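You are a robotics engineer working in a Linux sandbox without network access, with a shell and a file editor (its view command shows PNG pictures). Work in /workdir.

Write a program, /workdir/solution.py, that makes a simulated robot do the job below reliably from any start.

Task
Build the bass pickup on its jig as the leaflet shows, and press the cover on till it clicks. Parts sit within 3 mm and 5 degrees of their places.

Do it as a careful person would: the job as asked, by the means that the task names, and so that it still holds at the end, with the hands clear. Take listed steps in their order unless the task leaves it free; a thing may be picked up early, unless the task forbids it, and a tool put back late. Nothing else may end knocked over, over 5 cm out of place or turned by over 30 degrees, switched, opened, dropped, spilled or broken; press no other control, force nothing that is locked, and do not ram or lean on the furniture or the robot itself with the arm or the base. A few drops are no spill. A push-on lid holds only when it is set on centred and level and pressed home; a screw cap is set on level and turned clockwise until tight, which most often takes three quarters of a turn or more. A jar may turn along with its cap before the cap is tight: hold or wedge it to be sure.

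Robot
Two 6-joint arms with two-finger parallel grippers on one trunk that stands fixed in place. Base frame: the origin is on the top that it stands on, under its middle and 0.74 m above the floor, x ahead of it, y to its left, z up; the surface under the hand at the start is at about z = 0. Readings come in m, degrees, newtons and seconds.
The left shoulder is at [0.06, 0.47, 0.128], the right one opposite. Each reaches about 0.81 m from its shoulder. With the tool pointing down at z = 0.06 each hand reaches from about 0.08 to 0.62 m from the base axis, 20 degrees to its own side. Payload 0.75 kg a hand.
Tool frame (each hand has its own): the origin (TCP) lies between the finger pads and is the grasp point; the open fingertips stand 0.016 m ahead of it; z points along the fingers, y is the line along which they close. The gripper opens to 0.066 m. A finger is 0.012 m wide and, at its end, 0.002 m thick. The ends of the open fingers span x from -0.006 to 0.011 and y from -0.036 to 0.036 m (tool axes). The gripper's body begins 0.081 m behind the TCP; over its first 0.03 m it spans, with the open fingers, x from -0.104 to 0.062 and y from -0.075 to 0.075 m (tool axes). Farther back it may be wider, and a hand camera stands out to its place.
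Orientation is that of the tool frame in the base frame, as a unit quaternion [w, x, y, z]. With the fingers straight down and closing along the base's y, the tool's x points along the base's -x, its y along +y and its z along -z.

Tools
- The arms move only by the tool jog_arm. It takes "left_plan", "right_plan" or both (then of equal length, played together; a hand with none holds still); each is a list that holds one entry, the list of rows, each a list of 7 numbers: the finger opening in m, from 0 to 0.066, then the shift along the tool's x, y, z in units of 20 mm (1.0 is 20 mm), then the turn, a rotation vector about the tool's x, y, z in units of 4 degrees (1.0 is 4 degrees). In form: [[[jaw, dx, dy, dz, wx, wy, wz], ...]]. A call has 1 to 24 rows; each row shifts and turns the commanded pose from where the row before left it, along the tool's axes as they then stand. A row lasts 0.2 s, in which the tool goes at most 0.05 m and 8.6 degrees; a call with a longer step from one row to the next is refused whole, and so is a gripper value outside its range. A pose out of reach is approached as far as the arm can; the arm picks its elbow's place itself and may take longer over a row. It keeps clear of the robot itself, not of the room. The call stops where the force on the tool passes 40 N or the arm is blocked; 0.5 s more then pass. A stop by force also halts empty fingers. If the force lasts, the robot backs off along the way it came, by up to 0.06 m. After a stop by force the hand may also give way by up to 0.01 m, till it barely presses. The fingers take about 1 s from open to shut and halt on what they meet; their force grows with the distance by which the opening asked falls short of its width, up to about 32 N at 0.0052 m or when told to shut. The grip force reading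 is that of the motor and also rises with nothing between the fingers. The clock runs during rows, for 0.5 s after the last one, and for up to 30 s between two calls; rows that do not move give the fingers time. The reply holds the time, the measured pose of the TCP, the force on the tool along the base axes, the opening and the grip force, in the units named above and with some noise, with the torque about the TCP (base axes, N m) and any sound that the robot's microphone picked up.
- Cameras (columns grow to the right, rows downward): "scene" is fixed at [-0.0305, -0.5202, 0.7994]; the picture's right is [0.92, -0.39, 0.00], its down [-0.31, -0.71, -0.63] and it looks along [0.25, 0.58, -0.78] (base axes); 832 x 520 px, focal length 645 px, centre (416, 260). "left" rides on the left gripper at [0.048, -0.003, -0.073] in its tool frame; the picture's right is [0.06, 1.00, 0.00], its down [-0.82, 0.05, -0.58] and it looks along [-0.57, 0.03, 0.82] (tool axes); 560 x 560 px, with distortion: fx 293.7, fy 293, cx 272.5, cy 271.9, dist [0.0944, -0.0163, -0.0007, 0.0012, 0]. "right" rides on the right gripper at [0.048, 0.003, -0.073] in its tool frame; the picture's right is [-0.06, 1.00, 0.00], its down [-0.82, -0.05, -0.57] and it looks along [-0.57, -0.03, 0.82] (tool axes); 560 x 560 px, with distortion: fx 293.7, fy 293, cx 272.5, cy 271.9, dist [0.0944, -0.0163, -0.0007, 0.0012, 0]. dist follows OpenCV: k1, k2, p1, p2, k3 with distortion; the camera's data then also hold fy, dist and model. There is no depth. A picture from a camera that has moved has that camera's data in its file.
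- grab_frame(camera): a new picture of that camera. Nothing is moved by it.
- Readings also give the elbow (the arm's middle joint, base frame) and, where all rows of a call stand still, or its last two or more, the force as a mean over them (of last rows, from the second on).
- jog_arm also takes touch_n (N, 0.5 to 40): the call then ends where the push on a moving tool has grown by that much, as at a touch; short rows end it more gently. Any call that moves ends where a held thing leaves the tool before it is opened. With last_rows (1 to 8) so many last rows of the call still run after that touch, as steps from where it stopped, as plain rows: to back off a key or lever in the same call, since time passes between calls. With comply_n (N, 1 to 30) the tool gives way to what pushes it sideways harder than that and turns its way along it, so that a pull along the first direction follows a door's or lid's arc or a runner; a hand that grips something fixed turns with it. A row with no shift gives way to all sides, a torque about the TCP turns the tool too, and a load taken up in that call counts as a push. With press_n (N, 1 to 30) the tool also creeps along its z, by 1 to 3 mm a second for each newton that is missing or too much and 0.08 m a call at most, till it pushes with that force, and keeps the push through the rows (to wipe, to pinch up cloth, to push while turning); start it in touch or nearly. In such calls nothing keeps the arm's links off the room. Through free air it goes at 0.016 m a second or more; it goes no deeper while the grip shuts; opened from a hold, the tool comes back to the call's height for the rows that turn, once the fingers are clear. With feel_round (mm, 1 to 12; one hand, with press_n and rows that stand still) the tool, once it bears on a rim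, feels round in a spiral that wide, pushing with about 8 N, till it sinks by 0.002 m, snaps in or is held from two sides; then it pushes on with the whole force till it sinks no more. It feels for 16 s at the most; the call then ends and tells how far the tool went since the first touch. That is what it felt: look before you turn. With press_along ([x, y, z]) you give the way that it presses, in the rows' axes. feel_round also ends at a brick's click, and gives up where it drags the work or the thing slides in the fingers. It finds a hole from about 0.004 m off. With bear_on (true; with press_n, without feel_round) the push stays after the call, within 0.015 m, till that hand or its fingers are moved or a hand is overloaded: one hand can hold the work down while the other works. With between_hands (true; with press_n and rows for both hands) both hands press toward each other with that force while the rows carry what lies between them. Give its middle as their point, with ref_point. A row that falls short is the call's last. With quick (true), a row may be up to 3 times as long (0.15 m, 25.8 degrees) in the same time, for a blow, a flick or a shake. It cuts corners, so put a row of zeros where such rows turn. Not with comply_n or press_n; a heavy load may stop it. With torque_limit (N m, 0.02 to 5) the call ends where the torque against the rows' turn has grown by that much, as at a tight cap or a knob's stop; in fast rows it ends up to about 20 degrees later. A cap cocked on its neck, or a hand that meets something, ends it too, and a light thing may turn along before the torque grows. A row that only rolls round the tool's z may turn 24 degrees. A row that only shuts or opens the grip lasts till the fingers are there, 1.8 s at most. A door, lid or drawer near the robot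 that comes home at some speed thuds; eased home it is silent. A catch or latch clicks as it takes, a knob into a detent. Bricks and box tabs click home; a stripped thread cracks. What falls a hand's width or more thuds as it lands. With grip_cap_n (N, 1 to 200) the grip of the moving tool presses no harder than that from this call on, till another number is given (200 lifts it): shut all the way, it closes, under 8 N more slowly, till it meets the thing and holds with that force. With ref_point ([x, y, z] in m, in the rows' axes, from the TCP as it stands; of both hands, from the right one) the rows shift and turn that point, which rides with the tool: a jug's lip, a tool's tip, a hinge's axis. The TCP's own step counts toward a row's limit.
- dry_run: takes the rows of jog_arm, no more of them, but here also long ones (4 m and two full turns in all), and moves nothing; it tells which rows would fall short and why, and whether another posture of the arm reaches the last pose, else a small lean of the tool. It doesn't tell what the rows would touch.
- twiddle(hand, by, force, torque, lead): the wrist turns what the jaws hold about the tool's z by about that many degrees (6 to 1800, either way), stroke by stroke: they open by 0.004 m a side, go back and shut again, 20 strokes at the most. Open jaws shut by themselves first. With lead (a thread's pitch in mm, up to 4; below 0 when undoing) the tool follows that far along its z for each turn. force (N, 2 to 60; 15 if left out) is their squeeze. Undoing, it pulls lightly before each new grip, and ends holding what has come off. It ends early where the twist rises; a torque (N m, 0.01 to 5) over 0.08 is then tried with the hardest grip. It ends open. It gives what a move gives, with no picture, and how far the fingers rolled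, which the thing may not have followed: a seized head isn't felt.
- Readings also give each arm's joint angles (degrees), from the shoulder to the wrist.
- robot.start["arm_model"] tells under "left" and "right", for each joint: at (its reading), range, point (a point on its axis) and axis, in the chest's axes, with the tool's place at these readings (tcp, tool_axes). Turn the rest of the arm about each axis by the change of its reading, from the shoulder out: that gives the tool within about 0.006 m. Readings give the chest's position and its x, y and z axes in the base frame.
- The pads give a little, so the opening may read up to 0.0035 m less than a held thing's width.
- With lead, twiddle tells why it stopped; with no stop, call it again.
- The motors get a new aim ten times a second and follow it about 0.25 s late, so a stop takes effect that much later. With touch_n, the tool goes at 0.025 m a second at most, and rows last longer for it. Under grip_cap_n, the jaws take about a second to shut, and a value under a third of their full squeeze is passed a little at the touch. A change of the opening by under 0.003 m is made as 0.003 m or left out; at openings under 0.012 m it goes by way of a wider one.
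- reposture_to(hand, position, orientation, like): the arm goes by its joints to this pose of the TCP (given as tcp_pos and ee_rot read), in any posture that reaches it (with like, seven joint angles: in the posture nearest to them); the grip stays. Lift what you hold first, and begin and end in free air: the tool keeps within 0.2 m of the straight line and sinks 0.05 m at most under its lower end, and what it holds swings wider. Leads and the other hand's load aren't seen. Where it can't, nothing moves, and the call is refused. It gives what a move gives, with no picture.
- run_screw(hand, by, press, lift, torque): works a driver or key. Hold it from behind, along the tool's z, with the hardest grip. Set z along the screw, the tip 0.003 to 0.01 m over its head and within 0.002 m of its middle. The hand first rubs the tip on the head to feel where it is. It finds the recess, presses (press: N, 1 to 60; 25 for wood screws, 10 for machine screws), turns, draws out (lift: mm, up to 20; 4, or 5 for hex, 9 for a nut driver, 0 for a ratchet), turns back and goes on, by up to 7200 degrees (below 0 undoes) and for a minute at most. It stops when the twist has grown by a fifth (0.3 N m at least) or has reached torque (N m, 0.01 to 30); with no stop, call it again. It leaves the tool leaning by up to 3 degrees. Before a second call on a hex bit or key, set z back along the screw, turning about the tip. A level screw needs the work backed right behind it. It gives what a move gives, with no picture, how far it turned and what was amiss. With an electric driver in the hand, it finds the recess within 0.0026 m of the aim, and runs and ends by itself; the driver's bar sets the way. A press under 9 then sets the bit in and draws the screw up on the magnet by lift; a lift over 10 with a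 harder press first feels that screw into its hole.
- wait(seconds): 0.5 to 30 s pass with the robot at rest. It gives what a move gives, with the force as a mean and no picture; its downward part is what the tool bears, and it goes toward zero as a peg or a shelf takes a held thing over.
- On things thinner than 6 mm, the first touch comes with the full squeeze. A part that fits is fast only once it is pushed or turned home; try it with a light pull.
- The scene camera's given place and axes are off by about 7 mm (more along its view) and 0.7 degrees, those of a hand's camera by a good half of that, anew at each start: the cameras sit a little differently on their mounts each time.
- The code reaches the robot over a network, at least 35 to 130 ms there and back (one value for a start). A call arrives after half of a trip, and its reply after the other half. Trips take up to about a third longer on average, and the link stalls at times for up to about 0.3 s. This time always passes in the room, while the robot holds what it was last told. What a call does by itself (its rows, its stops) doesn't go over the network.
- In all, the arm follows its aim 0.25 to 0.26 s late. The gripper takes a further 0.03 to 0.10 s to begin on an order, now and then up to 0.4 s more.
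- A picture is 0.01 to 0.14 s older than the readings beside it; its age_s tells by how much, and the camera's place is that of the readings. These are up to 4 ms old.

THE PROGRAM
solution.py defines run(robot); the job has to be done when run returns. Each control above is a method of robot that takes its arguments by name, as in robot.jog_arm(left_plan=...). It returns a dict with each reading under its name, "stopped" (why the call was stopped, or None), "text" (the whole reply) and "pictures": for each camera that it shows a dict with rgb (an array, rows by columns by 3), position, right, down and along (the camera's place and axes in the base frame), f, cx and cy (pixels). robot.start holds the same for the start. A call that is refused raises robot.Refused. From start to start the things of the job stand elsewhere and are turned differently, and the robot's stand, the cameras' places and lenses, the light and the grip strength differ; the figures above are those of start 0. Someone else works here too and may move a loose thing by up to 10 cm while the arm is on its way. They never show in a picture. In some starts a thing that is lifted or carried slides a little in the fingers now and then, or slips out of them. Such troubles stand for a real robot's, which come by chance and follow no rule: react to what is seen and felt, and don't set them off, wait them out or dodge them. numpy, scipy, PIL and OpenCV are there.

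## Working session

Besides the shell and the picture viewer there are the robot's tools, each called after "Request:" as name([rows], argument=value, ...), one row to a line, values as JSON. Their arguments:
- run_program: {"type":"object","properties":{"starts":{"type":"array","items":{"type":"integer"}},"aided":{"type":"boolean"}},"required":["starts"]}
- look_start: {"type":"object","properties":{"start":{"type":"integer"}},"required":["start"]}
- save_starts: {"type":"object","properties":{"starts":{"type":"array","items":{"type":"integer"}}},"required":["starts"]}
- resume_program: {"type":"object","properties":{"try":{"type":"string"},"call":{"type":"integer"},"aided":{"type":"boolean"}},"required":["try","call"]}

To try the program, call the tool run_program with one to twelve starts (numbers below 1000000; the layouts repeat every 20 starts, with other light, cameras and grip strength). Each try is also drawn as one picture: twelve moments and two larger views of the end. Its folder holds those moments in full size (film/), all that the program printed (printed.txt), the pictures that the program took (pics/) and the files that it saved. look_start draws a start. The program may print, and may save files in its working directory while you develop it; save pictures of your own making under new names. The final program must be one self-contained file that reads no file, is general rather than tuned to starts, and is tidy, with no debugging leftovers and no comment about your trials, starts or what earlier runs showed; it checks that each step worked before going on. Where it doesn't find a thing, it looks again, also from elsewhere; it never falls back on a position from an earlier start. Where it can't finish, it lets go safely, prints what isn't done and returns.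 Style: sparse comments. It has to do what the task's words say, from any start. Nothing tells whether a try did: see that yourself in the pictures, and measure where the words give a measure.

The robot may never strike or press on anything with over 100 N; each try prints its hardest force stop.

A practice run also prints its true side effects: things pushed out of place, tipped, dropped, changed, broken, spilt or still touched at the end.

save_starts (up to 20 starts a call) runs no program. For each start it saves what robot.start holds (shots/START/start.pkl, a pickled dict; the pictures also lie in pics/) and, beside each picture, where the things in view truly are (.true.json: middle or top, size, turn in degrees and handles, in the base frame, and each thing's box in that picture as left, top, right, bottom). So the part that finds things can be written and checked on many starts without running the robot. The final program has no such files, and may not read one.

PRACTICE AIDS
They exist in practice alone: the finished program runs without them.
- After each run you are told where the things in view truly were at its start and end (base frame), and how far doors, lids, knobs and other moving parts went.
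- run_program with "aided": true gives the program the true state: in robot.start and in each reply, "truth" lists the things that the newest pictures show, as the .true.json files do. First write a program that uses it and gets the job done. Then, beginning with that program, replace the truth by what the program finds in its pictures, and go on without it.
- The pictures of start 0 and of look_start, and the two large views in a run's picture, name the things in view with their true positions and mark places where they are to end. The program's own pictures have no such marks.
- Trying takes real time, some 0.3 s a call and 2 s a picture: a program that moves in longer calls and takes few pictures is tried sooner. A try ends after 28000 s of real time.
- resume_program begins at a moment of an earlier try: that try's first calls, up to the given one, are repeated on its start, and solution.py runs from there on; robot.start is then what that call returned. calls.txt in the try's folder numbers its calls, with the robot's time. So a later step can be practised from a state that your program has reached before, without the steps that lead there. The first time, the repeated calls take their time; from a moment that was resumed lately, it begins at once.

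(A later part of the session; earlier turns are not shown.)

Request:
run_program(starts=[121,105])

```text
start 121: the program ran to its end; ended at 600 s after 247 calls; force stops 0; side effects: none; picture: runs/035_start121/film.png
truly, at the start (base frame, m): pickup baseplate middle [0.206, 0.21, 0.027], turned -90.0 degrees; bar magnet middle [0.281, 0.21, 0.023], turned -90.0 degrees; pickup coil middle [0.378, -0.069, 0.019], turned 56.0 degrees; pickup coil middle [0.318, 0.115, 0.019], turned -163.0 degrees; pole piece middle [0.179, -0.18, 0.023], turned 19.0 degrees; pole piece middle [0.28, -0.149, 0.023], turned -108.0 degrees; pole piece middle [0.128, -0.143, 0.01], turned -53.0 degrees; pole piece middle [0.286, -0.264, 0.023], turned 149.0 degrees; pole piece middle [0.224, 0.129, 0.023], turned 64.0 degrees; pole piece middle [0.277, -0.098, 0.023], turned 80.0 degrees; pole piece middle [0.153, 0.109, 0.01], turned -26.0 degrees; pole piece middle [0.144, -0.262, 0.01], turned 129.0 degrees; pickup cover middle [0.364, -0.201, 0.023], turned -36.0 degrees; pickup jig middle [0.251, 0.005, 0.026], turned -90.0 degrees; bass pickup leaflet middle [0.536, 0.005, 0.133], turned -90.0 degrees; pickup work board middle [0.276, 0.005, 0.011], turned -90.0 degrees
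truly, at the end (base frame, m): pickup baseplate middle [0.251, 0.005, 0.037], turned -90.0 degrees; bar magnet middle [0.251, 0.005, 0.035], turned 90.0 degrees; pickup coil middle [0.378, -0.069, 0.019], turned 56.0 degrees; pickup coil middle [0.318, 0.115, 0.019], turned -163.0 degrees; pole piece middle [0.179, -0.18, 0.023], turned 19.0 degrees; pole piece middle [0.28, -0.149, 0.023], turned -108.0 degrees; pole piece middle [0.128, -0.143, 0.01], turned -53.0 degrees; pole piece middle [0.286, -0.264, 0.023], turned 149.0 degrees; pole piece middle [0.224, 0.129, 0.023], turned 64.0 degrees; pole piece middle [0.277, -0.098, 0.023], turned 80.0 degrees; pole piece middle [0.153, 0.109, 0.01], turned -26.0 degrees; pole piece middle [0.144, -0.262, 0.01], turned 129.0 degrees; pickup cover middle [0.364, -0.201, 0.023], turned -36.0 degrees; flannel middle [0.365, 0.433, 0.02], its own corners [[0.36, 0.536, 0.001], [0.299, 0.426, 0.002], [0.37, 0.309, 0.014], [0.435, 0.53, 0.001]], 30% lying open; sanding block middle [0.626, -0.445, 0.015], turned -15.0 degrees; tall glass middle [0.614, -0.624, 0.075], turned -90.0 degrees
Not done: 2 of 2 coil not in place, 8 of 8 pole not in place, 1 of 1 cover not in place, cover not clicked on

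start 105: the program ran to its end; ended at 627 s after 298 calls; force stops 0; side effects: none; picture: runs/035_start105/film.png
truly, at the start (base frame, m): pickup baseplate middle [0.156, 0.16, 0.027], turned -90.0 degrees; bar magnet middle [0.231, 0.16, 0.023], turned -90.0 degrees; pickup coil middle [0.304, 0.17, 0.019], turned -90.0 degrees; pickup coil middle [0.317, 0.059, 0.019], turned -91.0 degrees; pole piece middle [0.178, -0.142, 0.023], turned -156.0 degrees; pole piece middle [0.124, -0.224, 0.023], turned -34.0 degrees; pole piece middle [0.1, -0.25, 0.01], turned -55.0 degrees; pole piece middle [0.154, -0.288, 0.023], turned -90.0 degrees; pole piece middle [0.127, 0.004, 0.023], turned -30.0 degrees; pole piece middle [0.098, -0.205, 0.01], turned 58.0 degrees; pole piece middle [0.17, 0.053, 0.023], turned 35.0 degrees; pole piece middle [0.276, -0.331, 0.01], turned -14.0 degrees; pickup cover middle [0.169, -0.344, 0.018], turned -13.0 degrees; flannel middle [0.315, 0.383, 0.02], its own corners [[0.31, 0.486, 0.001], [0.249, 0.376, 0.002], [0.32, 0.259, 0.014], [0.385, 0.48, 0.001]], 30% lying open; glue bottle middle [0.586, 0.685, 0.088], turned -70.0 degrees; sanding block middle [0.576, -0.495, 0.015], turned -15.0 degrees
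truly, at the end (base frame, m): pickup baseplate middle [0.201, -0.045, 0.037], turned -90.0 degrees; bar magnet middle [0.2, -0.045, 0.035], turned 90.0 degrees; pickup coil middle [0.304, 0.17, 0.019], turned -90.0 degrees; pickup coil middle [0.317, 0.059, 0.019], turned -91.0 degrees; pole piece middle [0.178, -0.142, 0.023], turned -156.0 degrees; pole piece middle [0.124, -0.224, 0.023], turned -34.0 degrees; pole piece middle [0.1, -0.25, 0.01], turned -55.0 degrees; pole piece middle [0.154, -0.288, 0.023], turned -90.0 degrees; pole piece middle [0.127, 0.004, 0.023], turned -30.0 degrees; pole piece middle [0.098, -0.205, 0.01], turned 58.0 degrees; pole piece middle [0.17, 0.053, 0.023], turned 35.0 degrees; pole piece middle [0.276, -0.331, 0.01], turned -14.0 degrees; pickup cover middle [0.169, -0.344, 0.018], turned -13.0 degrees; flannel middle [0.315, 0.383, 0.02], its own corners [[0.31, 0.486, 0.001], [0.249, 0.376, 0.002], [0.32, 0.259, 0.014], [0.385, 0.48, 0.001]], 30% lying open; sanding block middle [0.576, -0.495, 0.015], turned -15.0 degrees; art brush middle [0.579, -0.66, 0.125], turned 5.0 degrees
Not done: 2 of 2 coil not in place, 8 of 8 pole not in place, 1 of 1 cover not in place, cover not clicked on
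```

```bash
cd /workdir/dev; for s in 121 105; do echo == $s; ./lg 35_$s 100 2000 "  look\|settle\|  lower\|bearer\|reply\|held\|see \|STOCK\|inspect\|injected" | cut -c1-110 | head -40; done
```

```text
== 121
 103.0   grip magnet 9.80 [ 0.56 -0.77 -0.01]
 119.8 INJECT [ 76.05 239.53  62.57]
 134.9 TROUBLE the magnet is not where it should be
 147.6 PLAN 1 magnet [ 43.95 234.55  15.39] left 1.25 to [ 0.   0.  32.9] hold [ -0.   0. -90.]
 186.4   grip magnet 10.00 [-1.04  1.17 -0.8 ]
 202.5 INJECT [ 96.   239.9   72.77]
 217.9 TROUBLE the magnet is not where it should be
 230.8 PLAN 1 magnet [ 86.35 221.66  15.39] left 0.26 to [ 0.   0.  32.9] hold [ 0.  0. 90.]
 270.4   grip magnet 9.80 [ 0.88 -0.02 -0.12]
 286.4 INJECT [ -3.68 200.26  82.74]
 298.4 TROUBLE the magnet is not where it should be
 311.9 PLAN 1 magnet [-17.1  202.91  15.38] left 0.16 to [ 0.   0.  32.9] hold [ 0.  0. 90.]
 350.8   grip magnet 9.80 [-0.51  1.18 -0.64]
 368.0 INJECT [ 75.22 239.76  63.24]
 383.1 TROUBLE the magnet is not where it should be
 396.6 PLAN 1 magnet [ 49.64 240.05  15.39] left 0.23 to [ 0.   0.  32.9] hold [ 0.  0. 90.]
 435.5   grip magnet 10.00 [-0.22  0.76 -0.66]
 453.2 INJECT [ 96.37 240.15  61.4 ]
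 468.3 TROUBLE the magnet is not where it should be
 481.7 PLAN 1 magnet [ 66.87 243.01  15.4 ] left 0.09 to [ 0.   0.  32.9] hold [ -0.   0. -90.]
 514.4 TROUBLE the magnet is not where it should be
 527.8 PLAN 1 magnet [105.34 188.16  15.39] left 0.08 to [ 0.   0.  32.9] hold [ -0.   0. -90.]
 566.6   grip magnet 9.80 [ 0.66  0.58 -0.04]
 583.5   before release True [-0.39  0.38  1.93 -0.69 -0.17  0.19] [2.29 1.57]
 600.1 REAL 762 {'reposture_to': 1, 'jog_arm': 343, 'grab_frame': 69} cpu 322
== 105
 108.1 INJECT [-26.35 140.05  82.67]
 117.9 TROUBLE the magnet is not where it should be
 131.4 PLAN 1 magnet [-41.77 173.6   24.63] left 0.34 to [ 0.   0.  32.9] hold [ -0.   0. -90.]
 171.4   grip magnet 10.10 [-1.47  0.34 -0.3 ]
 184.0 INJECT [-25.78 140.6   80.89]
 198.1 TROUBLE the magnet is not where it should be
 211.8 PLAN 1 magnet [-34.59 127.69  15.4 ] left 1.24 to [ 0.   0.  32.9] hold [ -0.   0. -90.]
 250.5   grip magnet 9.90 [-0.87  1.25 -0.75]
 256.9 STOP left None ["row 11 (row 11: the arm would meet the robot's body; short by 0.004 m and 3.0 degrees)
 256.9 TROUBLE the left arm was stopped
 272.5   before release True [ 0.49 -0.3   1.32 -0.26 -0.29  0.26] [1.32]
 277.7 PLAN 1 magnet [115.49  19.7   15.4 ] left 0.05 to [ 0.   0.  32.9] hold [  0.   0. -90.]
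 287.5   grip magnet 9.90 [0.28 0.29 0.17]
 300.0 INJECT [ 36.68 100.74  80.2 ]
 311.3 TROUBLE the magnet is not where it should be
 325.4 PLAN 1 magnet [  8.07 176.13  23.77] left 0.14 to [ 12.92 138.8   18.5 ] hold [ 69.28  69.28 -69.28]
 364.6   grip magnet 3.40 [-0.98 -0.12 -1.39]
 366.7 TROUBLE the left arm was stopped
 382.7 TROUBLE the magnet is not where it should be
 423.2 PLAN 1 magnet [130.74 113.03  30.41] left 1.21 to [ 53.8  137.92  18.5 ] hold [ 72.22  72.22 -67.34]
 455.7 TROUBLE the magnet is not where it should be
 468.7 PLAN 1 magnet [  8.32 176.38  26.94] left 1.13 to [ 12.92 138.8   18.5 ] hold [ 69.28  69.28 -69.28]
 506.8   grip magnet 0.00 [-0.53 -0.15 -2.  ]
 506.8 TROUBLE the magnet is not where it should be
 521.4 PLAN 1 magnet [  7.94 175.56  18.5 ] left 1.77 to [ 12.92 138.8   18.5 ] hold [ 58.04  84.45 -84.45]
 560.6   grip magnet 3.40 [-0.58 -1.21 -0.26]
 572.0   before release True [-0.45 -0.57 -0.4   0.37 -0.6  -0.06] [-0.4]
 573.7 TOPPLE [ 14.55 139.43  18.5 ]
 582.6 PLAN 1 magnet [  7.09 136.21  15.37] left 0.03 to [ 0.   0.  32.9] hold [ -0.   0. -90.]
 594.7   grip magnet 9.90 [ 0.24 -0.15 -0.29]
 610.1   before release True [-0.63 -0.39  1.07  0.28 -0.11  0.25] [0.92 1.21]
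 627.5 REAL 821 {'reposture_to': 2, 'jog_arm': 354, 'grab_frame': 82} cpu 352
```

```bash
cd /workdir/dev && ./mk && wc -l ../solution.py && tail -20 ../solution.py && cat mk && wc -l s_*.py
```

```text
2031 ../solution.py
2031 ../solution.py
        if not arm.parked and self.trunk is not None:
            self.park(arm)


def run(robot):
    robot = Timed(robot)  #DBG
    job = Job(robot)
    for stage in (job.work, job.leave):
        try:
            stage()
        except Exception as error:
            print("Stopped:", error)
            import traceback; log(traceback.format_exc())  #DBG
    missing = [seat.kind for seat in job.undone()]
    if missing or not job.clicked:
        faults = ["%d of %d %s not in place" % (missing.count(kind), count, kind) for kind, count in COUNTS.items() if kind in missing]
        print("Not done:", ", ".join(faults + ["cover not clicked on"] * (not job.clicked)))
    else:
        print("The pickup is built and its cover has clicked on.")
    robot.report(); dump()  #DBG
#!/bin/bash
cd /workdir/dev; python build.py $1 s_plan.py s_find.py s_job.py && python -m py_compile ../solution.py && wc -l ../solution.py
  220 s_arm.py
   49 s_cal.py
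  273 s_find.py
  197 s_fit.py
   76 s_geo.py
  650 s_job.py
   71 s_kin.py
  287 s_plan.py
  163 s_shapes.py
 1986 total
```

```bash
cd /workdir/dev && cat s_job.py
```

```text
from s_find import *
# ---- the job

COVER_FOOT = 1.9
FLAT = np.array([1, 1, 0, 0, 0, 1])
SEATS = [("baseplate", 0, 0, 0), ("magnet", 0, 0, FLOOR)] + [("coil", x, 0, LEDGE) for x in ROWS[::-1]]
SEATS += [("pole", x, y, FLOOR) for x in ROWS for y in HOLES] + [("cover", 0, 0, COVER_FOOT)]
SEATS = [Part(kind, pose((x, y, JIG_TOP + z))) for kind, x, y, z in SEATS]
SURVEY = {"left": [(20, 20, 0), (-60, 80, 25), (100, 110, -15), (-50, 230, 0), (90, 260, -15)],
          "right": [(20, -20, 0), (100, -110, 15), (-70, -110, -25), (-70, -220, 0), (100, -240, 15), (-60, -320, 0), (70, -340, -15)]}
OUTSKIRTS = [(205, 270, 0), (-150, 170, 0), (20, 360, 0), (170, 40, 0)]
SPOTS = [(x, y) for x in range(-65, 125, 20) for y in range(-240, 250, 20)]
EDGED = ("coil", "magnet")
RETRIES = [(0, 0, 0)] * 3 + [(0.8, 0, 0.4), (-0.8, 0, -0.4), (0, 0.8, 0.8), (0, -0.8, -0.8)]
SCENERY = [(pose(), (-55, -55, 0), (55, 55, 70))] + [(pose((60, y, 0)), (-170, -55, 0), (55, 55, 60)) for y in (-470, 470)]
SCENERY += [(pose((70, y, 0), rot("z", a)), (-95, -41, 0), (95, 41, 16)) for y in (-470, 470) for a in (0, 45, 90, 135)]


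class Lost(Trouble):
    """A part is not where it was thought to be."""

    def __init__(self, part):
        super().__init__("the %s is not where it should be" % part.kind)
        self.part = part


def likeliest(part, T, like):
    """Of the poses in which the part looks as at T, the one turned least from another pose."""
    return max(likenesses(part, T), key=lambda other: np.trace(other[:3, :3].T @ like[:3, :3]))


def misfit(part, seat):
    """How far a part is from a seat: aside and above in mm, and turned in degrees."""
    d, R = part.centre - seat.centre, likeliest(part, part.T, seat.T)[:3, :3]
    return np.hypot(*d[:2]), d[2], max(angle(R[:, k], np.eye(3)[k]) for k in ((2,) if part.kind == "pole" else (1, 2)))


def sits(part, seat):
    aside, above, turned = misfit(part, seat)
    above = max(above - 3, min(above, 0)) if part.kind == "cover" else above
    return part.kind == seat.kind and aside < 2.2 and abs(above) < 1.5 and turned < (6 if part.kind == "pole" else 3)


class Job:
    def __init__(self, robot):
        self.robot, self.arms = robot, [Arm(robot, side) for side in ("left", "right")]
        self.parts, self.leaflet, self.trunk, self.shunned = [], LEAFLET_PLACE, None, []
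        self.held = self.hold = self.grasped = self.home = None
        self.troubles, self.presses, self.begun, self.clicked = 0, 0, False, False

    @property
    def busy(self):
        return min(self.arms, key=lambda arm: arm.parked)

    def occupant(self, seat):
        return next((part for part in self.parts if part.kind == seat.kind and sits(part, seat)), None)

    def loose(self):
        return [part for part in self.parts if not any(sits(part, seat) for seat in SEATS if seat.kind == part.kind)]

    def room(self, but=None):
        return Room([part for part in self.parts if part not in (but, self.held)], self.leaflet, self.trunk)

    # ---- planning

    def seat_goals(self, part, seat):
        """The ways to set a part on a seat; a little tipped will do where the arm can't manage it level."""
        tips = (0,) if part.kind == "pole" else (0, -2.5, 2.5)
        return [(14.0 * bool(tip), T @ pose(R=rot("y", tip)), ENTRY[part.kind][1]) for T in likenesses(part, seat.T) for tip in tips]

    def spot_goals(self, part, lie, arms, cost=0.0, choosy=True):
        """Free places on the board, easy for one of these arms, where a part may be put down in the attitude lie."""
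        room, places = self.room(part), []
        depths = np.linspace(-30, 12, 5) / part.half[2] if part.kind in EDGED and abs(lie[2, 2]) < 0.7 else (-1, 1)
        corners = apply(pose(R=lie), part.half * list(itertools.product((-1, -0.5, 0, 0.5, 1), np.linspace(-1, 1, 9), depths)))
        relaid = choosy and part.kind == "pole" and abs(lie[2, 2]) < 0.7
        for spot in sorted(SPOTS, key=lambda spot: np.linalg.norm(spot - part.centre[:2]) + 0.5 * np.hypot(*spot)):
            at = np.r_[spot, BOARD_TOP - corners[:, 2].min()]
            if any(np.linalg.norm(at - other) < 35 for other in [T[:3, 3] for _, T in places] + [part.centre]):
                continue
            if room.beside(np.r_[spot, BOARD_TOP + 1][None], 0) < 24 or min(awkward(arm, hand_at(at, outward(arm, at))) for arm in arms) > 0.6:
                continue
            for yaw in range(0, 360, 30):
                P, T = apply(pose(at, rot("z", yaw)), corners), pose(at, rot("z", yaw) @ lie)
                if (ground(P) == BOARD_TOP).all() and room.beside(P * [1, 1, 0] + UP * (BOARD_TOP + 1), 0) > 12:
                    extra = erecting(self.arms, room, T) if relaid else 0.0
                    places += [(cost + extra, T)] if extra < 2.5 else []
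            if len(places) > 40:
                break
        if part.kind != "pole" or not choosy:
            return [(cost, T @ pose(-UP * part.half[2]), 0.5) for cost, T in places]
        # A pole that is let go leaning by less than 20 degrees rocks upright
        leans = (0,) if relaid or part.upright and part is not self.held else (0, -9, 9, -15, 15)
        return [(cost + (lean / 11) ** 2, T @ pose(UP * abs(lean) / 20, rot("x", flip + lean)) @ pose(-UP * part.half[2]), 0.5)
                for cost, T in places for flip in (0, 180) for lean in leans]

    def cheapest(self, parts, goals_of, limit):
        best = None
        for part in parts:
            goals = goals_of(part)
            plan = plan_move(self.arms, self.room(part), part, goals, self.shunned, best[1].cost - 1.0 if best else limit) if goals else None
            best = (part, plan, goals) if plan else best
        return best

    def choose(self, seat):
        """The next move toward filling a seat, if there is one: the part, the plan, and the goals that it serves."""
        loose = sorted(self.loose(), key=lambda part: np.linalg.norm(part.centre - [40, self.busy.chain.shoulder[1] / 4, 0]))
        wanted = [part for part in loose if part.kind == seat.kind]
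        standing, lying = [part for part in wanted if part.upright], [part for part in wanted if not part.upright]

        def seated(part):
            return self.seat_goals(part, seat)

        direct = self.cheapest(standing, seated, 14)
        if direct and direct[1].cost < 4:
            return direct
        model = Part(seat.kind, seat.T)
        costs = [seating(arm, self.room(), model, self.seat_goals(model, seat)) for arm in self.arms]
        arms = [arm for arm, cost in zip(self.arms, costs) if cost < min(costs) + 1]

        def moved(part):
            return self.spot_goals(part, part.lie, arms)

        def erected(part):
            return self.spot_goals(part, np.eye(3), arms) if part.kind == "pole" else []

        def unmoved(parts):
            return [part for part in parts if not part.staged]

        return (self.cheapest(unmoved(standing), moved, direct[1].cost - 1 - min(costs) if direct else 14) or direct
                or self.cheapest(lying, erected, 6.5) or self.cheapest(unmoved(lying), moved, 10) or self.cheapest(lying, erected, 12)
                or self.cheapest(lying, moved, 14) or self.cheapest(standing, seated, 40) or self.cheapest(wanted, moved, 30))

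    # ---- getting about and looking

    def go(self, arm, T, jaw=None):
        """Takes a hand to a pose, over everything that stands about."""
        for other in self.arms:
            if other is not arm and not other.parked:
                self.park(other)
        room, start, path = self.room(), arm.pose, []
        hanging = [(3.8, y * arm.jaw / 2, 16) for y in (-1, 1)]
        if self.held:
            hanging += list(apply(self.hold, self.held.half * list(itertools.product((-1, 1), (-1.3, 1.3), (0, 2)))))
        if np.linalg.norm(gap(T, start) * [1, 1, 0, 60, 60, 60]) > 8 or not arm.synced:
            ends = [raised(P, max(0, room.top + 14 - apply(P, hanging)[:, 2].min())) for P in (start, T)]
            if not arm.synced:
                arm.move(ends[0], mm=12, free=False)
                arm.sync()
            for back, up in ((0, 0), (0, 35), (-35, 35), (0, 90), (-70, 70)):
                path = [nudge(P, np.r_[back, 0, up, 0, 0, 0]) for P in ends]
                if self.passable(arm, room, ends[0], *path, ends[1]):
                    break
            path = [P for P, Q in zip([ends[0], *path, ends[1]], [start, ends[0], path[0], path[1]]) if np.linalg.norm(gap(P, Q)) > 2e-3]
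            path = path[:-1] if path and np.allclose(path[-1], T) else path
        arm.parked = False
        arm.move(*path, T, mm=25 if self.held else 35)
        if jaw is not None and jaw != arm.jaw:
            arm.grip(jaw)

    def passable(self, arm, room, *poses):
        corners = [arm.joints_for(T) for T in poses]
        return all(q is not None for q in corners) and all(
            room.clearance(arm.cal.model(q)[0], arm.jaw) > 3 for a, b in zip(corners, corners[1:]) if (a != b).any() for q in arm.route(a, b)[:-1])

    def parking(self, arm):
        at = arm.chain.shoulder * [1, 0.9, 0] + [260, 0, 230] + arm.cal.x[:3]
        return hand_at(at, outward(arm, at))

    def park(self, arm):
        self.go(arm, self.parking(arm))
        arm.parked = True

    def look(self, arm, tries=1):
        if self.held:
            self.held.T = arm.pose @ self.hold
        return arm.look(blockers(self.parts)[1:], tries)

    def find_jig(self, arm):
        """Finds the board by the jig's red stripe, and returns views of the arm's side of it."""
        side = np.sign(arm.chain.shoulder[1])
        for x, y, heading in ((205, 10, 90), (200, 70, 90), (260, 40, 110), (200, -40, 80), (260, 140, 50)):
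            arm.cal, arm.offset, arm.parked = Calibration(arm.chain, np.zeros(3)), np.zeros(6), False
            arm.move(hand_at((x, y * side, 200), -heading * side))
            view, best = arm.picture(), (0.65, None, None)
            arm.find_fingers(view)
            arm.mask_fingers(view)
            view.T = arm.pose @ arm.mount
            for middle in stripe_places(view):
                arm.cal = Calibration(arm.chain, np.r_[-middle - [37.4, 0], 0])
                score = arm.locate(view, shape=STRIPE) and arm.locate(view, tries=16)
                best = max(best, (score, arm.cal, arm.offset), key=lambda option: option[0])
                if score > 0.8:
                    break
            if best[1]:
                _, arm.cal, arm.offset = best
                self.trunk = arm.cal.x[:2].copy()
                views = self.survey(arm, SURVEY[arm.side][:2])
                if all(view.located > 0.6 for view in views):
                    return views + self.survey(arm, SURVEY[arm.side][2:])
        raise Trouble("the jig was not found")

    def survey(self, arm, targets, distance=150):
        views = []
        for x, y, twist in targets:
            T = viewpoint(arm, self.room(), (x, y, BOARD_TOP), distance, twist)[1]
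            if T is not None:
                self.go(arm, T, 66)
                views.append(self.look(arm, 4))
        return views

    def take_stock(self, views, levels, low=(-230, -420), high=(300, 350)):
        """Adds the parts that these views show to the list."""
        for kind, place in RESTS.items():
            if all(part.kind != kind for part in self.parts):
                part = Part(kind, pose(place))
                if self.confirm(views, part, 10.0):
                    self.parts.append(part)
        for seat in self.undone() if len(levels) > 2 else ():
            part, over = Part(seat.kind, seat.T), best_views(views, seat.centre)
            missing = sum(other.kind == seat.kind for other in self.parts) < COUNTS[seat.kind]
            if missing and seat.kind != "magnet" and len(over) > 1 and self.inspect(over, part, seat) and part.score > 0.62:
                self.parts.append(part)
        trunk = pose(np.r_[self.trunk, 0])
        scenery = [(self.leaflet, *LEAFLET.boxes[0])] + [(trunk @ T, *box) for T, *box in SCENERY]
        for part in sorted(detect(views, self.parts, scenery, low, high, levels), key=lambda part: -part.score):
            if part.score > 0.6 or sum(other.kind == part.kind for other in self.parts) < COUNTS[part.kind]:
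                # What has tipped off the board's edge has its top facing away from the board
                part.lay(part.flipped if not part.upright and part.T[:2, 2] @ (part.centre[:2] - [25, 0]) < 0 else part.T)
                self.parts = [other for other in self.parts if other.kind != "pole" or not overlap(other, part)] + [part]
        if all(part.kind != "magnet" for part in self.parts):
            self.parts += find_magnet(views, self.parts, scenery, low, high)
        log("STOCK", [(p.kind, np.round(p.centre).astype(int).tolist(), "" if p.upright else "lying", round(float(p.score), 2)) for p in self.loose()])  #DBG

    def confirm(self, views, part, reach=6.0):
        """Measures a part where it is thought to be, and tells whether it is there."""
        found = measure(views, part, blockers(self.parts, part), reach)
        seen = Part(part.kind, found.T)
        log("  see", part.kind, found.score, found.count, gap(found.T, part.T) * DEG)  #DBG
        if found.score < LEAST.get(part.shape, 0.5) or found.score < 0.65 and not colour_fits(best_views(views, seen.centre), seen):
            return False
        part.lay(found.T)
        part.score = found.score
        return True

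    def search(self, round_about=None):
        """Looks for missing parts near a point, or everywhere from new places."""
        shift = np.random.default_rng(len(self.shunned) + self.troubles).uniform(-30, 30, 3)
        if round_about is None:
            views = []
            for arm in sorted(self.arms, key=lambda arm: arm.parked):
                outskirts = np.array(OUTSKIRTS) * [1, np.sign(arm.chain.shoulder[1]), 1]
                views += self.survey(arm, np.vstack([SURVEY[arm.side], outskirts]) + shift)
            self.parts = [part for part in self.parts if part not in self.loose() or self.confirm(views, part)]
            self.take_stock(views, LEVELS, (-280, -480), (340, 450))
        else:
            x, y = round_about[:2]
            arm = min(self.arms, key=lambda arm: arm.parked + viewpoint(arm, self.room(), (x, y, BOARD_TOP), 150)[0])
            views = self.survey(arm, [(x + dx, y + dy, shift[2]) for dx, dy in ((0, 0), (50, 50), (-50, 50), (-50, -50), (50, -50))])
            self.take_stock(views, LEVELS, (x - 140, y - 140), (x + 140, y + 140))

    # ---- handling a part

    def take(self, part, plan, goals):
        """Grips and lifts a part, unless a closer look shows that the plan no longer suits it."""
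        arm, planned = plan.arm, part.T
        over = max(T[2, 3] for T, _, _ in part.blocks()) + 5 - apply(part.T @ inv(plan.hold), TIP)[2]
        for height in (HOVER, min(over, 20)):
            self.go(arm, raised(part.T @ inv(plan.hold), height), 66 if height == HOVER else None)
            if not self.confirm([self.look(arm)], part, 12.0 if height == HOVER else 8.0):
< truncated lines 271-358 >
...ree=False)
            d, hop = gap(arm.pose @ self.hold, goal), []
            log("  lower", d * DEG, steer, arm.reply[arm.side + "_force"])  #DBG
            if d[2] < stop + 0.9 or d[2] < enough and before - d[2] < 0.8:
                if d[2] - level > 2.2:
                    arm.move(raised(arm.pose, -0.8), mm=4, rest=0, free=False)
                break
            if d[2] >= enough and (before - d[2] < 0.8 or d[2] - level > 2.0):
                # Once in its hole the part shows the way
                steer, hops = steer + (0.5 * (d[:2] - steer) if d[2] < entry - 3 else -0.35 * d[:2]), hops + 1
                hop = [nudge(tool, np.r_[steer, d[2] + 2.2, 0, 0, 0])]
        return d[2] < enough

    def way_down(self, arm, goals, preferred=None):
        """The goal that the held part can best be set on, and the height at which the fingers stop."""
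        goals = [(cost + 2 * (T is not preferred), T, top + 0.7) for cost, T, top in goals]
        return landing(arm, self.room(), self.held, self.hold, goals)[1:]

    def put(self, arm, goals, seat=None):
        """Sets the held part down on a seat or a free place and lets go."""
        part, shift, goal = self.held, pose(), None
        entry, highest = ENTRY[part.kind] if seat else (4.0, 0.5)
        ends = [(0, y * (part.half[1] - 4), 0) for y in (-1, 1)] if part.upright and seat else [(0, 0, 0)]
        for attempt, (x, y, yaw) in enumerate(RETRIES):
            goal, stop = self.way_down(arm, [(cost, T, top + 0.3) for cost, T, top in goals], goal)
            if goal is None:
                raise Trouble("the %s can't be set down as it is held" % part.kind)
            entry = max(entry, stop)
            self.go(arm, raised(shift @ goal @ inv(self.hold), entry + (4.5 if attempt else 16)))
            view = self.watch(arm)
            if not attempt:
                continue
            shift = self.seat_shift(view, seat) if seat else shift
            aim = nudge(shift @ goal, np.r_[x, y, 0, 0, 0, np.radians(yaw)])
            arm.settle(raised(aim @ inv(self.hold), entry + 2), 0.8 if seat else 2.0, 2.0, 4, apply(self.hold, ends))
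            enough = min(max(stop + 1.5, highest), entry - 0.9) if seat else stop + 5
            down = self.lower(arm, aim, stop if seat else stop - 3, enough, entry)
            self.watch(arm)
            d = apply(arm.pose @ self.hold, ends) - apply(aim, ends)
            log("  before release", down, gap(arm.pose @ self.hold, aim) * DEG, d[:, 2])  #DBG
            if down and not seat or d[:, 2].max() < min(enough + 0.8 * down, entry - 0.5) and np.hypot(*d.mean(0)[:2]) < 4:
                break
            arm.move(raised(arm.pose, max(entry + 3 - d[:, 2].min(), 2)), mm=4, rest=0, free=False)
        else:
            raise Trouble("the %s would not go in" % part.kind)
        arm.grip(2 * part.stance()[1][0] + 7)
        self.held, part.pressed = None, False
        part.lay(shift @ goal if seat else nudge(goal, gap(part.T, goal) * FLAT))
        if part.kind == "pole" and part.upright and not seat:
            part.T = pose(part.T[:3, 3] * [1, 1, 0] + UP * ground(part.T[:3, 3]))

    def set_aside(self, arm):
        """Puts the held part down where it came from or on a free place."""
        part = self.held
        self.watch(arm)
        goals = self.spot_goals(part, part.lie, [arm]) + [(0.0, self.home, 0.5)] * int(self.home[2, 3] < JIG_TOP - 1)
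        goals += [(cost, T, 10.0) for cost, T, _ in self.spot_goals(part, part.T[:3, :3], [arm], 8.0, False)]
        self.put(arm, goals)

    def withdraw(self, arm):
        """Draws the empty hand straight up."""
        tool = arm.pose
        rise = min(HOVER - 4, self.room().top + HOVER - apply(tool, TIP)[2])
        if rise > 3:
            arm.move(raised(tool, rise / 3), raised(tool, rise), mm=12, free=False)
        arm.grip(66)

    def both_sides(self, point):
        return self.survey(self.busy, [(*point[:2], twist) for twist in (-50, 50)], 85)

    def check(self, part, seat):
        """Inspects a part at its seat, from two sides where one look leaves doubt."""
        if part.kind == "magnet" or not self.inspect([self.look(self.busy)], part, seat, doubtful=True):
            if not self.inspect(self.both_sides(seat.centre), part, seat):
                raise Lost(part)

    def inspect(self, views, part, seat, doubtful=False):
        """Measures how far down a part has gone at its seat, and tells whether it is there."""
        place, others = likeliest(part, seat.T, part.T), blockers(self.parts, part)
        seated = nudge(place, gap(part.T, place) * FLAT)
        prior = spread(*{"pole": ([0.3, 0.3, 1], 1), "magnet": ([0.6, 1.2, 0.15], [2, 1, 1])}.get(part.kind, ([0.5, 0.5, 1], [3, 3, 1])))
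        fits = [fit(views, part.shape, raised(seated, z), prior, 6, others) for z in np.arange(0, ENTRY[part.kind][0], 2.5)]
        found = max(fits, key=lambda found: found.score + 0.08 * (found is fits[0]) - (found.T[2, 3] < place[2, 3] - 1.8))
        log("  inspect", part.kind, found.score, found.count, gap(found.T, place) * DEG, np.array([f.score for f in fits]))  #DBG
        for view in views:  #DBG
            note_item(view, part.shape, found.T)  #DBG
        seen = Part(part.kind, found.T)
        if found.score < 0.55 or not colour_fits(views, seen) or doubtful and not sits(seen, seat):
            return False
        part.T, part.score = found.T, found.score
        if sits(part, seat) and part.kind != "cover":
            prior = spread([0.5, 0.5 + (part.kind == "magnet"), 0.1], [0.1, 0.1, 1])
            part.T = nudge(place, gap(fit(views, part.shape, seated, prior, 4, others).T, place) * FLAT)
        return True

    def toucher(self, part, poses, room=None):
        """Of these poses for shut fingers, the easiest and the arm for it."""
        options = [(angle(T[:3, 2], -UP) / 5 + arm.parked + twisted(arm, T) + awkward(arm, T), arm, T)
                   for T in poses if room is None or room.clearance(T, 0) > 1 for arm in self.arms]
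        cost, arm, T = min(options, key=lambda option: option[0], default=(np.inf, None, None))
        if cost == np.inf:
            raise Lost(part)
        if arm.parked or np.linalg.norm(gap(T, arm.pose) * [1, 1, 0, 100, 100, 100]) > 30:
            self.go(arm, raised(T, HOVER), 66)
            self.look(arm)
        self.go(arm, raised(T, 14), 0)
        arm.settle(raised(T, 4), 1.0, 1.5)
        return arm, T

    def press(self, part, force, along=0.0):
        """Presses straight down on a part with shut fingers, and returns the arm that did it."""
        point = apply(part.T, (0, along, 2 * part.half[2]))
        arm, T = self.toucher(part, [hand_at(point, *lean) for lean in itertools.product((90, 270), (0, -8, 8, -16, 16), (0, -5, 5, -10, 10, -16, 16))])
        arm.heard = ""
        arm.move(raised(T, -2), mm=2, rest=0, free=False)
        arm.send([arm.command] * 14, press_n=force, press_along=(-T[2, :3]).tolist())
        log("  press", gap(arm.pose, T) * DEG, arm.reply[arm.side + "_force"])  #DBG
        arm.command, arm.synced, part.pressed = arm.command_for(arm.q, arm.q), False, True
        self.go(arm, raised(T, HOVER - 4), 66)
        return arm

    def drag(self, part):
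        """Draws a part away from what leaves no room for a finger beside it. Tells whether there was such a thing."""
        room, (F, half) = self.room(part), part.stance()
        left, right = (room.beside(apply(F, [(x, y * half[1], 1) for y in (-0.6, 0, 0.6)]), 0) for x in (-half[0], half[0]))
        if min(left, right) > 8 or abs(right - left) < 4:
            return False
        way = F[:3, 0] * [1, 1, 0] * np.clip((right - left) / 2, -9, 9)
        # A corner of the fingertips hooks into a hole of a coil; other parts go by friction
        point = apply(F, (0, HOLES[1] * (part.kind == "coil"), 2 * half[2]))
        heading = np.degrees(np.arctan2(F[1, 1], F[0, 1]))
        poses = [hand_at(point, *lean) for lean in itertools.product((heading, heading + 180), (-22, 22), (0, -8, 8, -16, 16))]
        arm, T = self.toucher(part, [nudge(T, np.r_[T[:2, 0] * np.sign(T[2, 0]) * 2.3, 0, 0, 0, 0]) for T in poses], room)
        arm.move(raised(T, -1.5), mm=2, rest=0, free=False)
        log("  hooked", gap(arm.pose, T) * DEG, way)  #DBG
        arm.move(nudge(T, np.r_[way * 1.25 - 1.5 * UP, 0, 0, 0]), mm=2, free=False)
        part.T = nudge(part.T, np.r_[way, 0, 0, 0])
        self.withdraw(arm)
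        if not self.confirm([self.look(arm)], part, 16.0):
            raise Lost(part)
        return True

    def topple(self, arm, part):
        """Tips a part that stands on its edge over with one finger, which rises as it pushes."""
        way, (F, (hx, _, hz)) = -unit(part.T[:3, 2] * [1, 1, 0]), part.stance()
        tool = raised(arm.pose, BOARD_TOP + 1.38 * hz - apply(arm.pose, TIP)[2])
        arm.grip(2 * hx + 19)
        arm.move(*(nudge(tool, np.r_[way * aside + UP * up, 0, 0, 0]) for aside, up in ((8, 0), (9.5 + 1.5 * hz, 0.73 * hz))), mm=2.5, free=False)
        part.T = pose(F[:3, 3] + way * (hx + hz), F[:3, :3])

    # ---- the steps

    def advance(self, seat):
        """Makes one move toward filling a seat."""
        wanted = [part for part in self.loose() if part.kind == seat.kind]
        if not wanted:
            self.search()
            if self.undone()[:1] == [seat] and all(part.kind != seat.kind for part in self.loose()):
                raise Trouble("no %s is to be found" % seat.kind)
            return
        for part in wanted:
            if misfit(part, seat)[0] < 2.5 and part.upright and not part.pressed:
                self.press(part, 4)
                return self.check(part, seat)
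        choice = self.choose(seat)
        if not choice and any(self.drag(part) for part in wanted):
            return
        near = [part for part in self.loose() if any(0 < np.linalg.norm(part.centre - other.centre) < 60 for other in wanted)]
        choice = choice or self.cheapest(near, lambda part: self.spot_goals(part, part.lie, self.arms), 10)
        if not choice:
            raise Lost(wanted[0])
        part, plan, goals = choice
        arm, final = plan.arm, sits(Part(part.kind, plan.goal), seat)
        log("PLAN", SEATS.index(seat), part.kind, part.centre, arm.side, plan.cost, "to", plan.goal[:3, 3], "hold", np.degrees(rotvec(plan.hold[:3, :3] @ DOWN)))  #DBG
        self.shunned.append((arm.side, part.T @ inv(plan.hold)))
        if not self.take(part, plan, goals):
            self.shunned.pop()
            return
        self.put(arm, goals, seat if final else None)
        part.staged = True
        if part.kind in EDGED and not part.upright:
            self.topple(arm, part)
        self.withdraw(arm)
        if final:
            self.check(part, seat)
        elif not self.confirm([self.look(arm)], part, 16.0):
            raise Lost(part)
        if sits(part, seat) or not final:
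            self.shunned.pop()

    def review(self):
        """Checks from two sides that the coils and poles are home."""
        views = self.both_sides((0, 0))
        for seat in SEATS[2:-1]:
            if not self.inspect(views, self.occupant(seat), seat, doubtful=True):
                self.check(self.occupant(seat), seat)

    def close(self, cover):
        """Presses the cover, and tells whether it clicked."""
        arm = self.press(cover, 30, (0, 0, 19, -19)[self.presses % 4])
        self.presses += 1
        self.clicked = "snap" in arm.heard or "click" in arm.heard
        self.check(cover, SEATS[-1])
        if not self.clicked:
            raise Trouble("the cover did not click")

    def recover(self, trouble):
        """Frees the hand after a step that went wrong, and looks for what has gone astray."""
        arm, missing = self.busy, getattr(trouble, "part", None)
        if self.holding(arm):
            self.set_aside(arm)
        elif self.held:
            missing, self.held.T, self.held = self.held, arm.pose @ self.hold, None
        elif arm.jaw == 0:
            arm.grip(min(arm.width + 12, 66))
        self.withdraw(arm)
        if missing in self.parts:
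            self.parts.remove(missing)
            self.search(missing.centre)

    def begin(self):
        """Finds the board with each hand in turn and takes stock of the parts."""
        left, right = self.arms
        for arm in self.arms:
            arm.sync()
        left.move(self.parking(left))
        left.parked = True
        views = self.find_jig(right)
        self.park(right)
        views += self.find_jig(left)
        self.leaflet = find_leaflet(views)
        self.take_stock(views, LEVELS[:2])
        self.begun = True

    def undone(self):
        return [seat for seat in SEATS if not self.occupant(seat)]

    def work(self):
        """Goes through the leaflet's steps, trying again where one fails."""
        for arm in self.arms:
            arm.find_fingers(View(self.robot.start["pictures"][arm.side]))
        trouble, reviewed = None, False
        for _ in range(70):
            undone = self.undone()
            if self.clicked or self.troubles > 12:
                break
            try:
                if not self.begun:
                    self.begin()
                elif trouble:
                    self.recover(trouble)
                elif not undone:
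                    self.close(self.occupant(SEATS[-1]))
                elif undone[0].kind == "cover" and not reviewed:
                    self.review()
                    reviewed = self.undone() == undone
                else:
                    self.advance(undone[0])
                trouble = None
            except Trouble as error:
                trouble, self.troubles = error, self.troubles + 1
                log("TROUBLE", error)  #DBG

    def leave(self):
        """Puts down whatever is still held and takes both hands away."""
        arm = self.busy
        if self.holding(arm):
            try:
                self.set_aside(arm)
            except Trouble:
                arm.grip(min(arm.width + 12, 66))
            self.withdraw(arm)
        self.held = None
        if not arm.parked and self.trunk is not None:
            self.park(arm)


def run(robot):
    robot = Timed(robot)  #DBG
    job = Job(robot)
    for stage in (job.work, job.leave):
        try:
            stage()
        except Exception as error:
            print("Stopped:", error)
            import traceback; log(traceback.format_exc())  #DBG
    missing = [seat.kind for seat in job.undone()]
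    if missing or not job.clicked:
        faults = ["%d of %d %s not in place" % (missing.count(kind), count, kind) for kind, count in COUNTS.items() if kind in missing]
        print("Not done:", ", ".join(faults + ["cover not clicked on"] * (not job.clicked)))
    else:
        print("The pickup is built and its cover has clicked on.")
    robot.report(); dump()  #DBG
```

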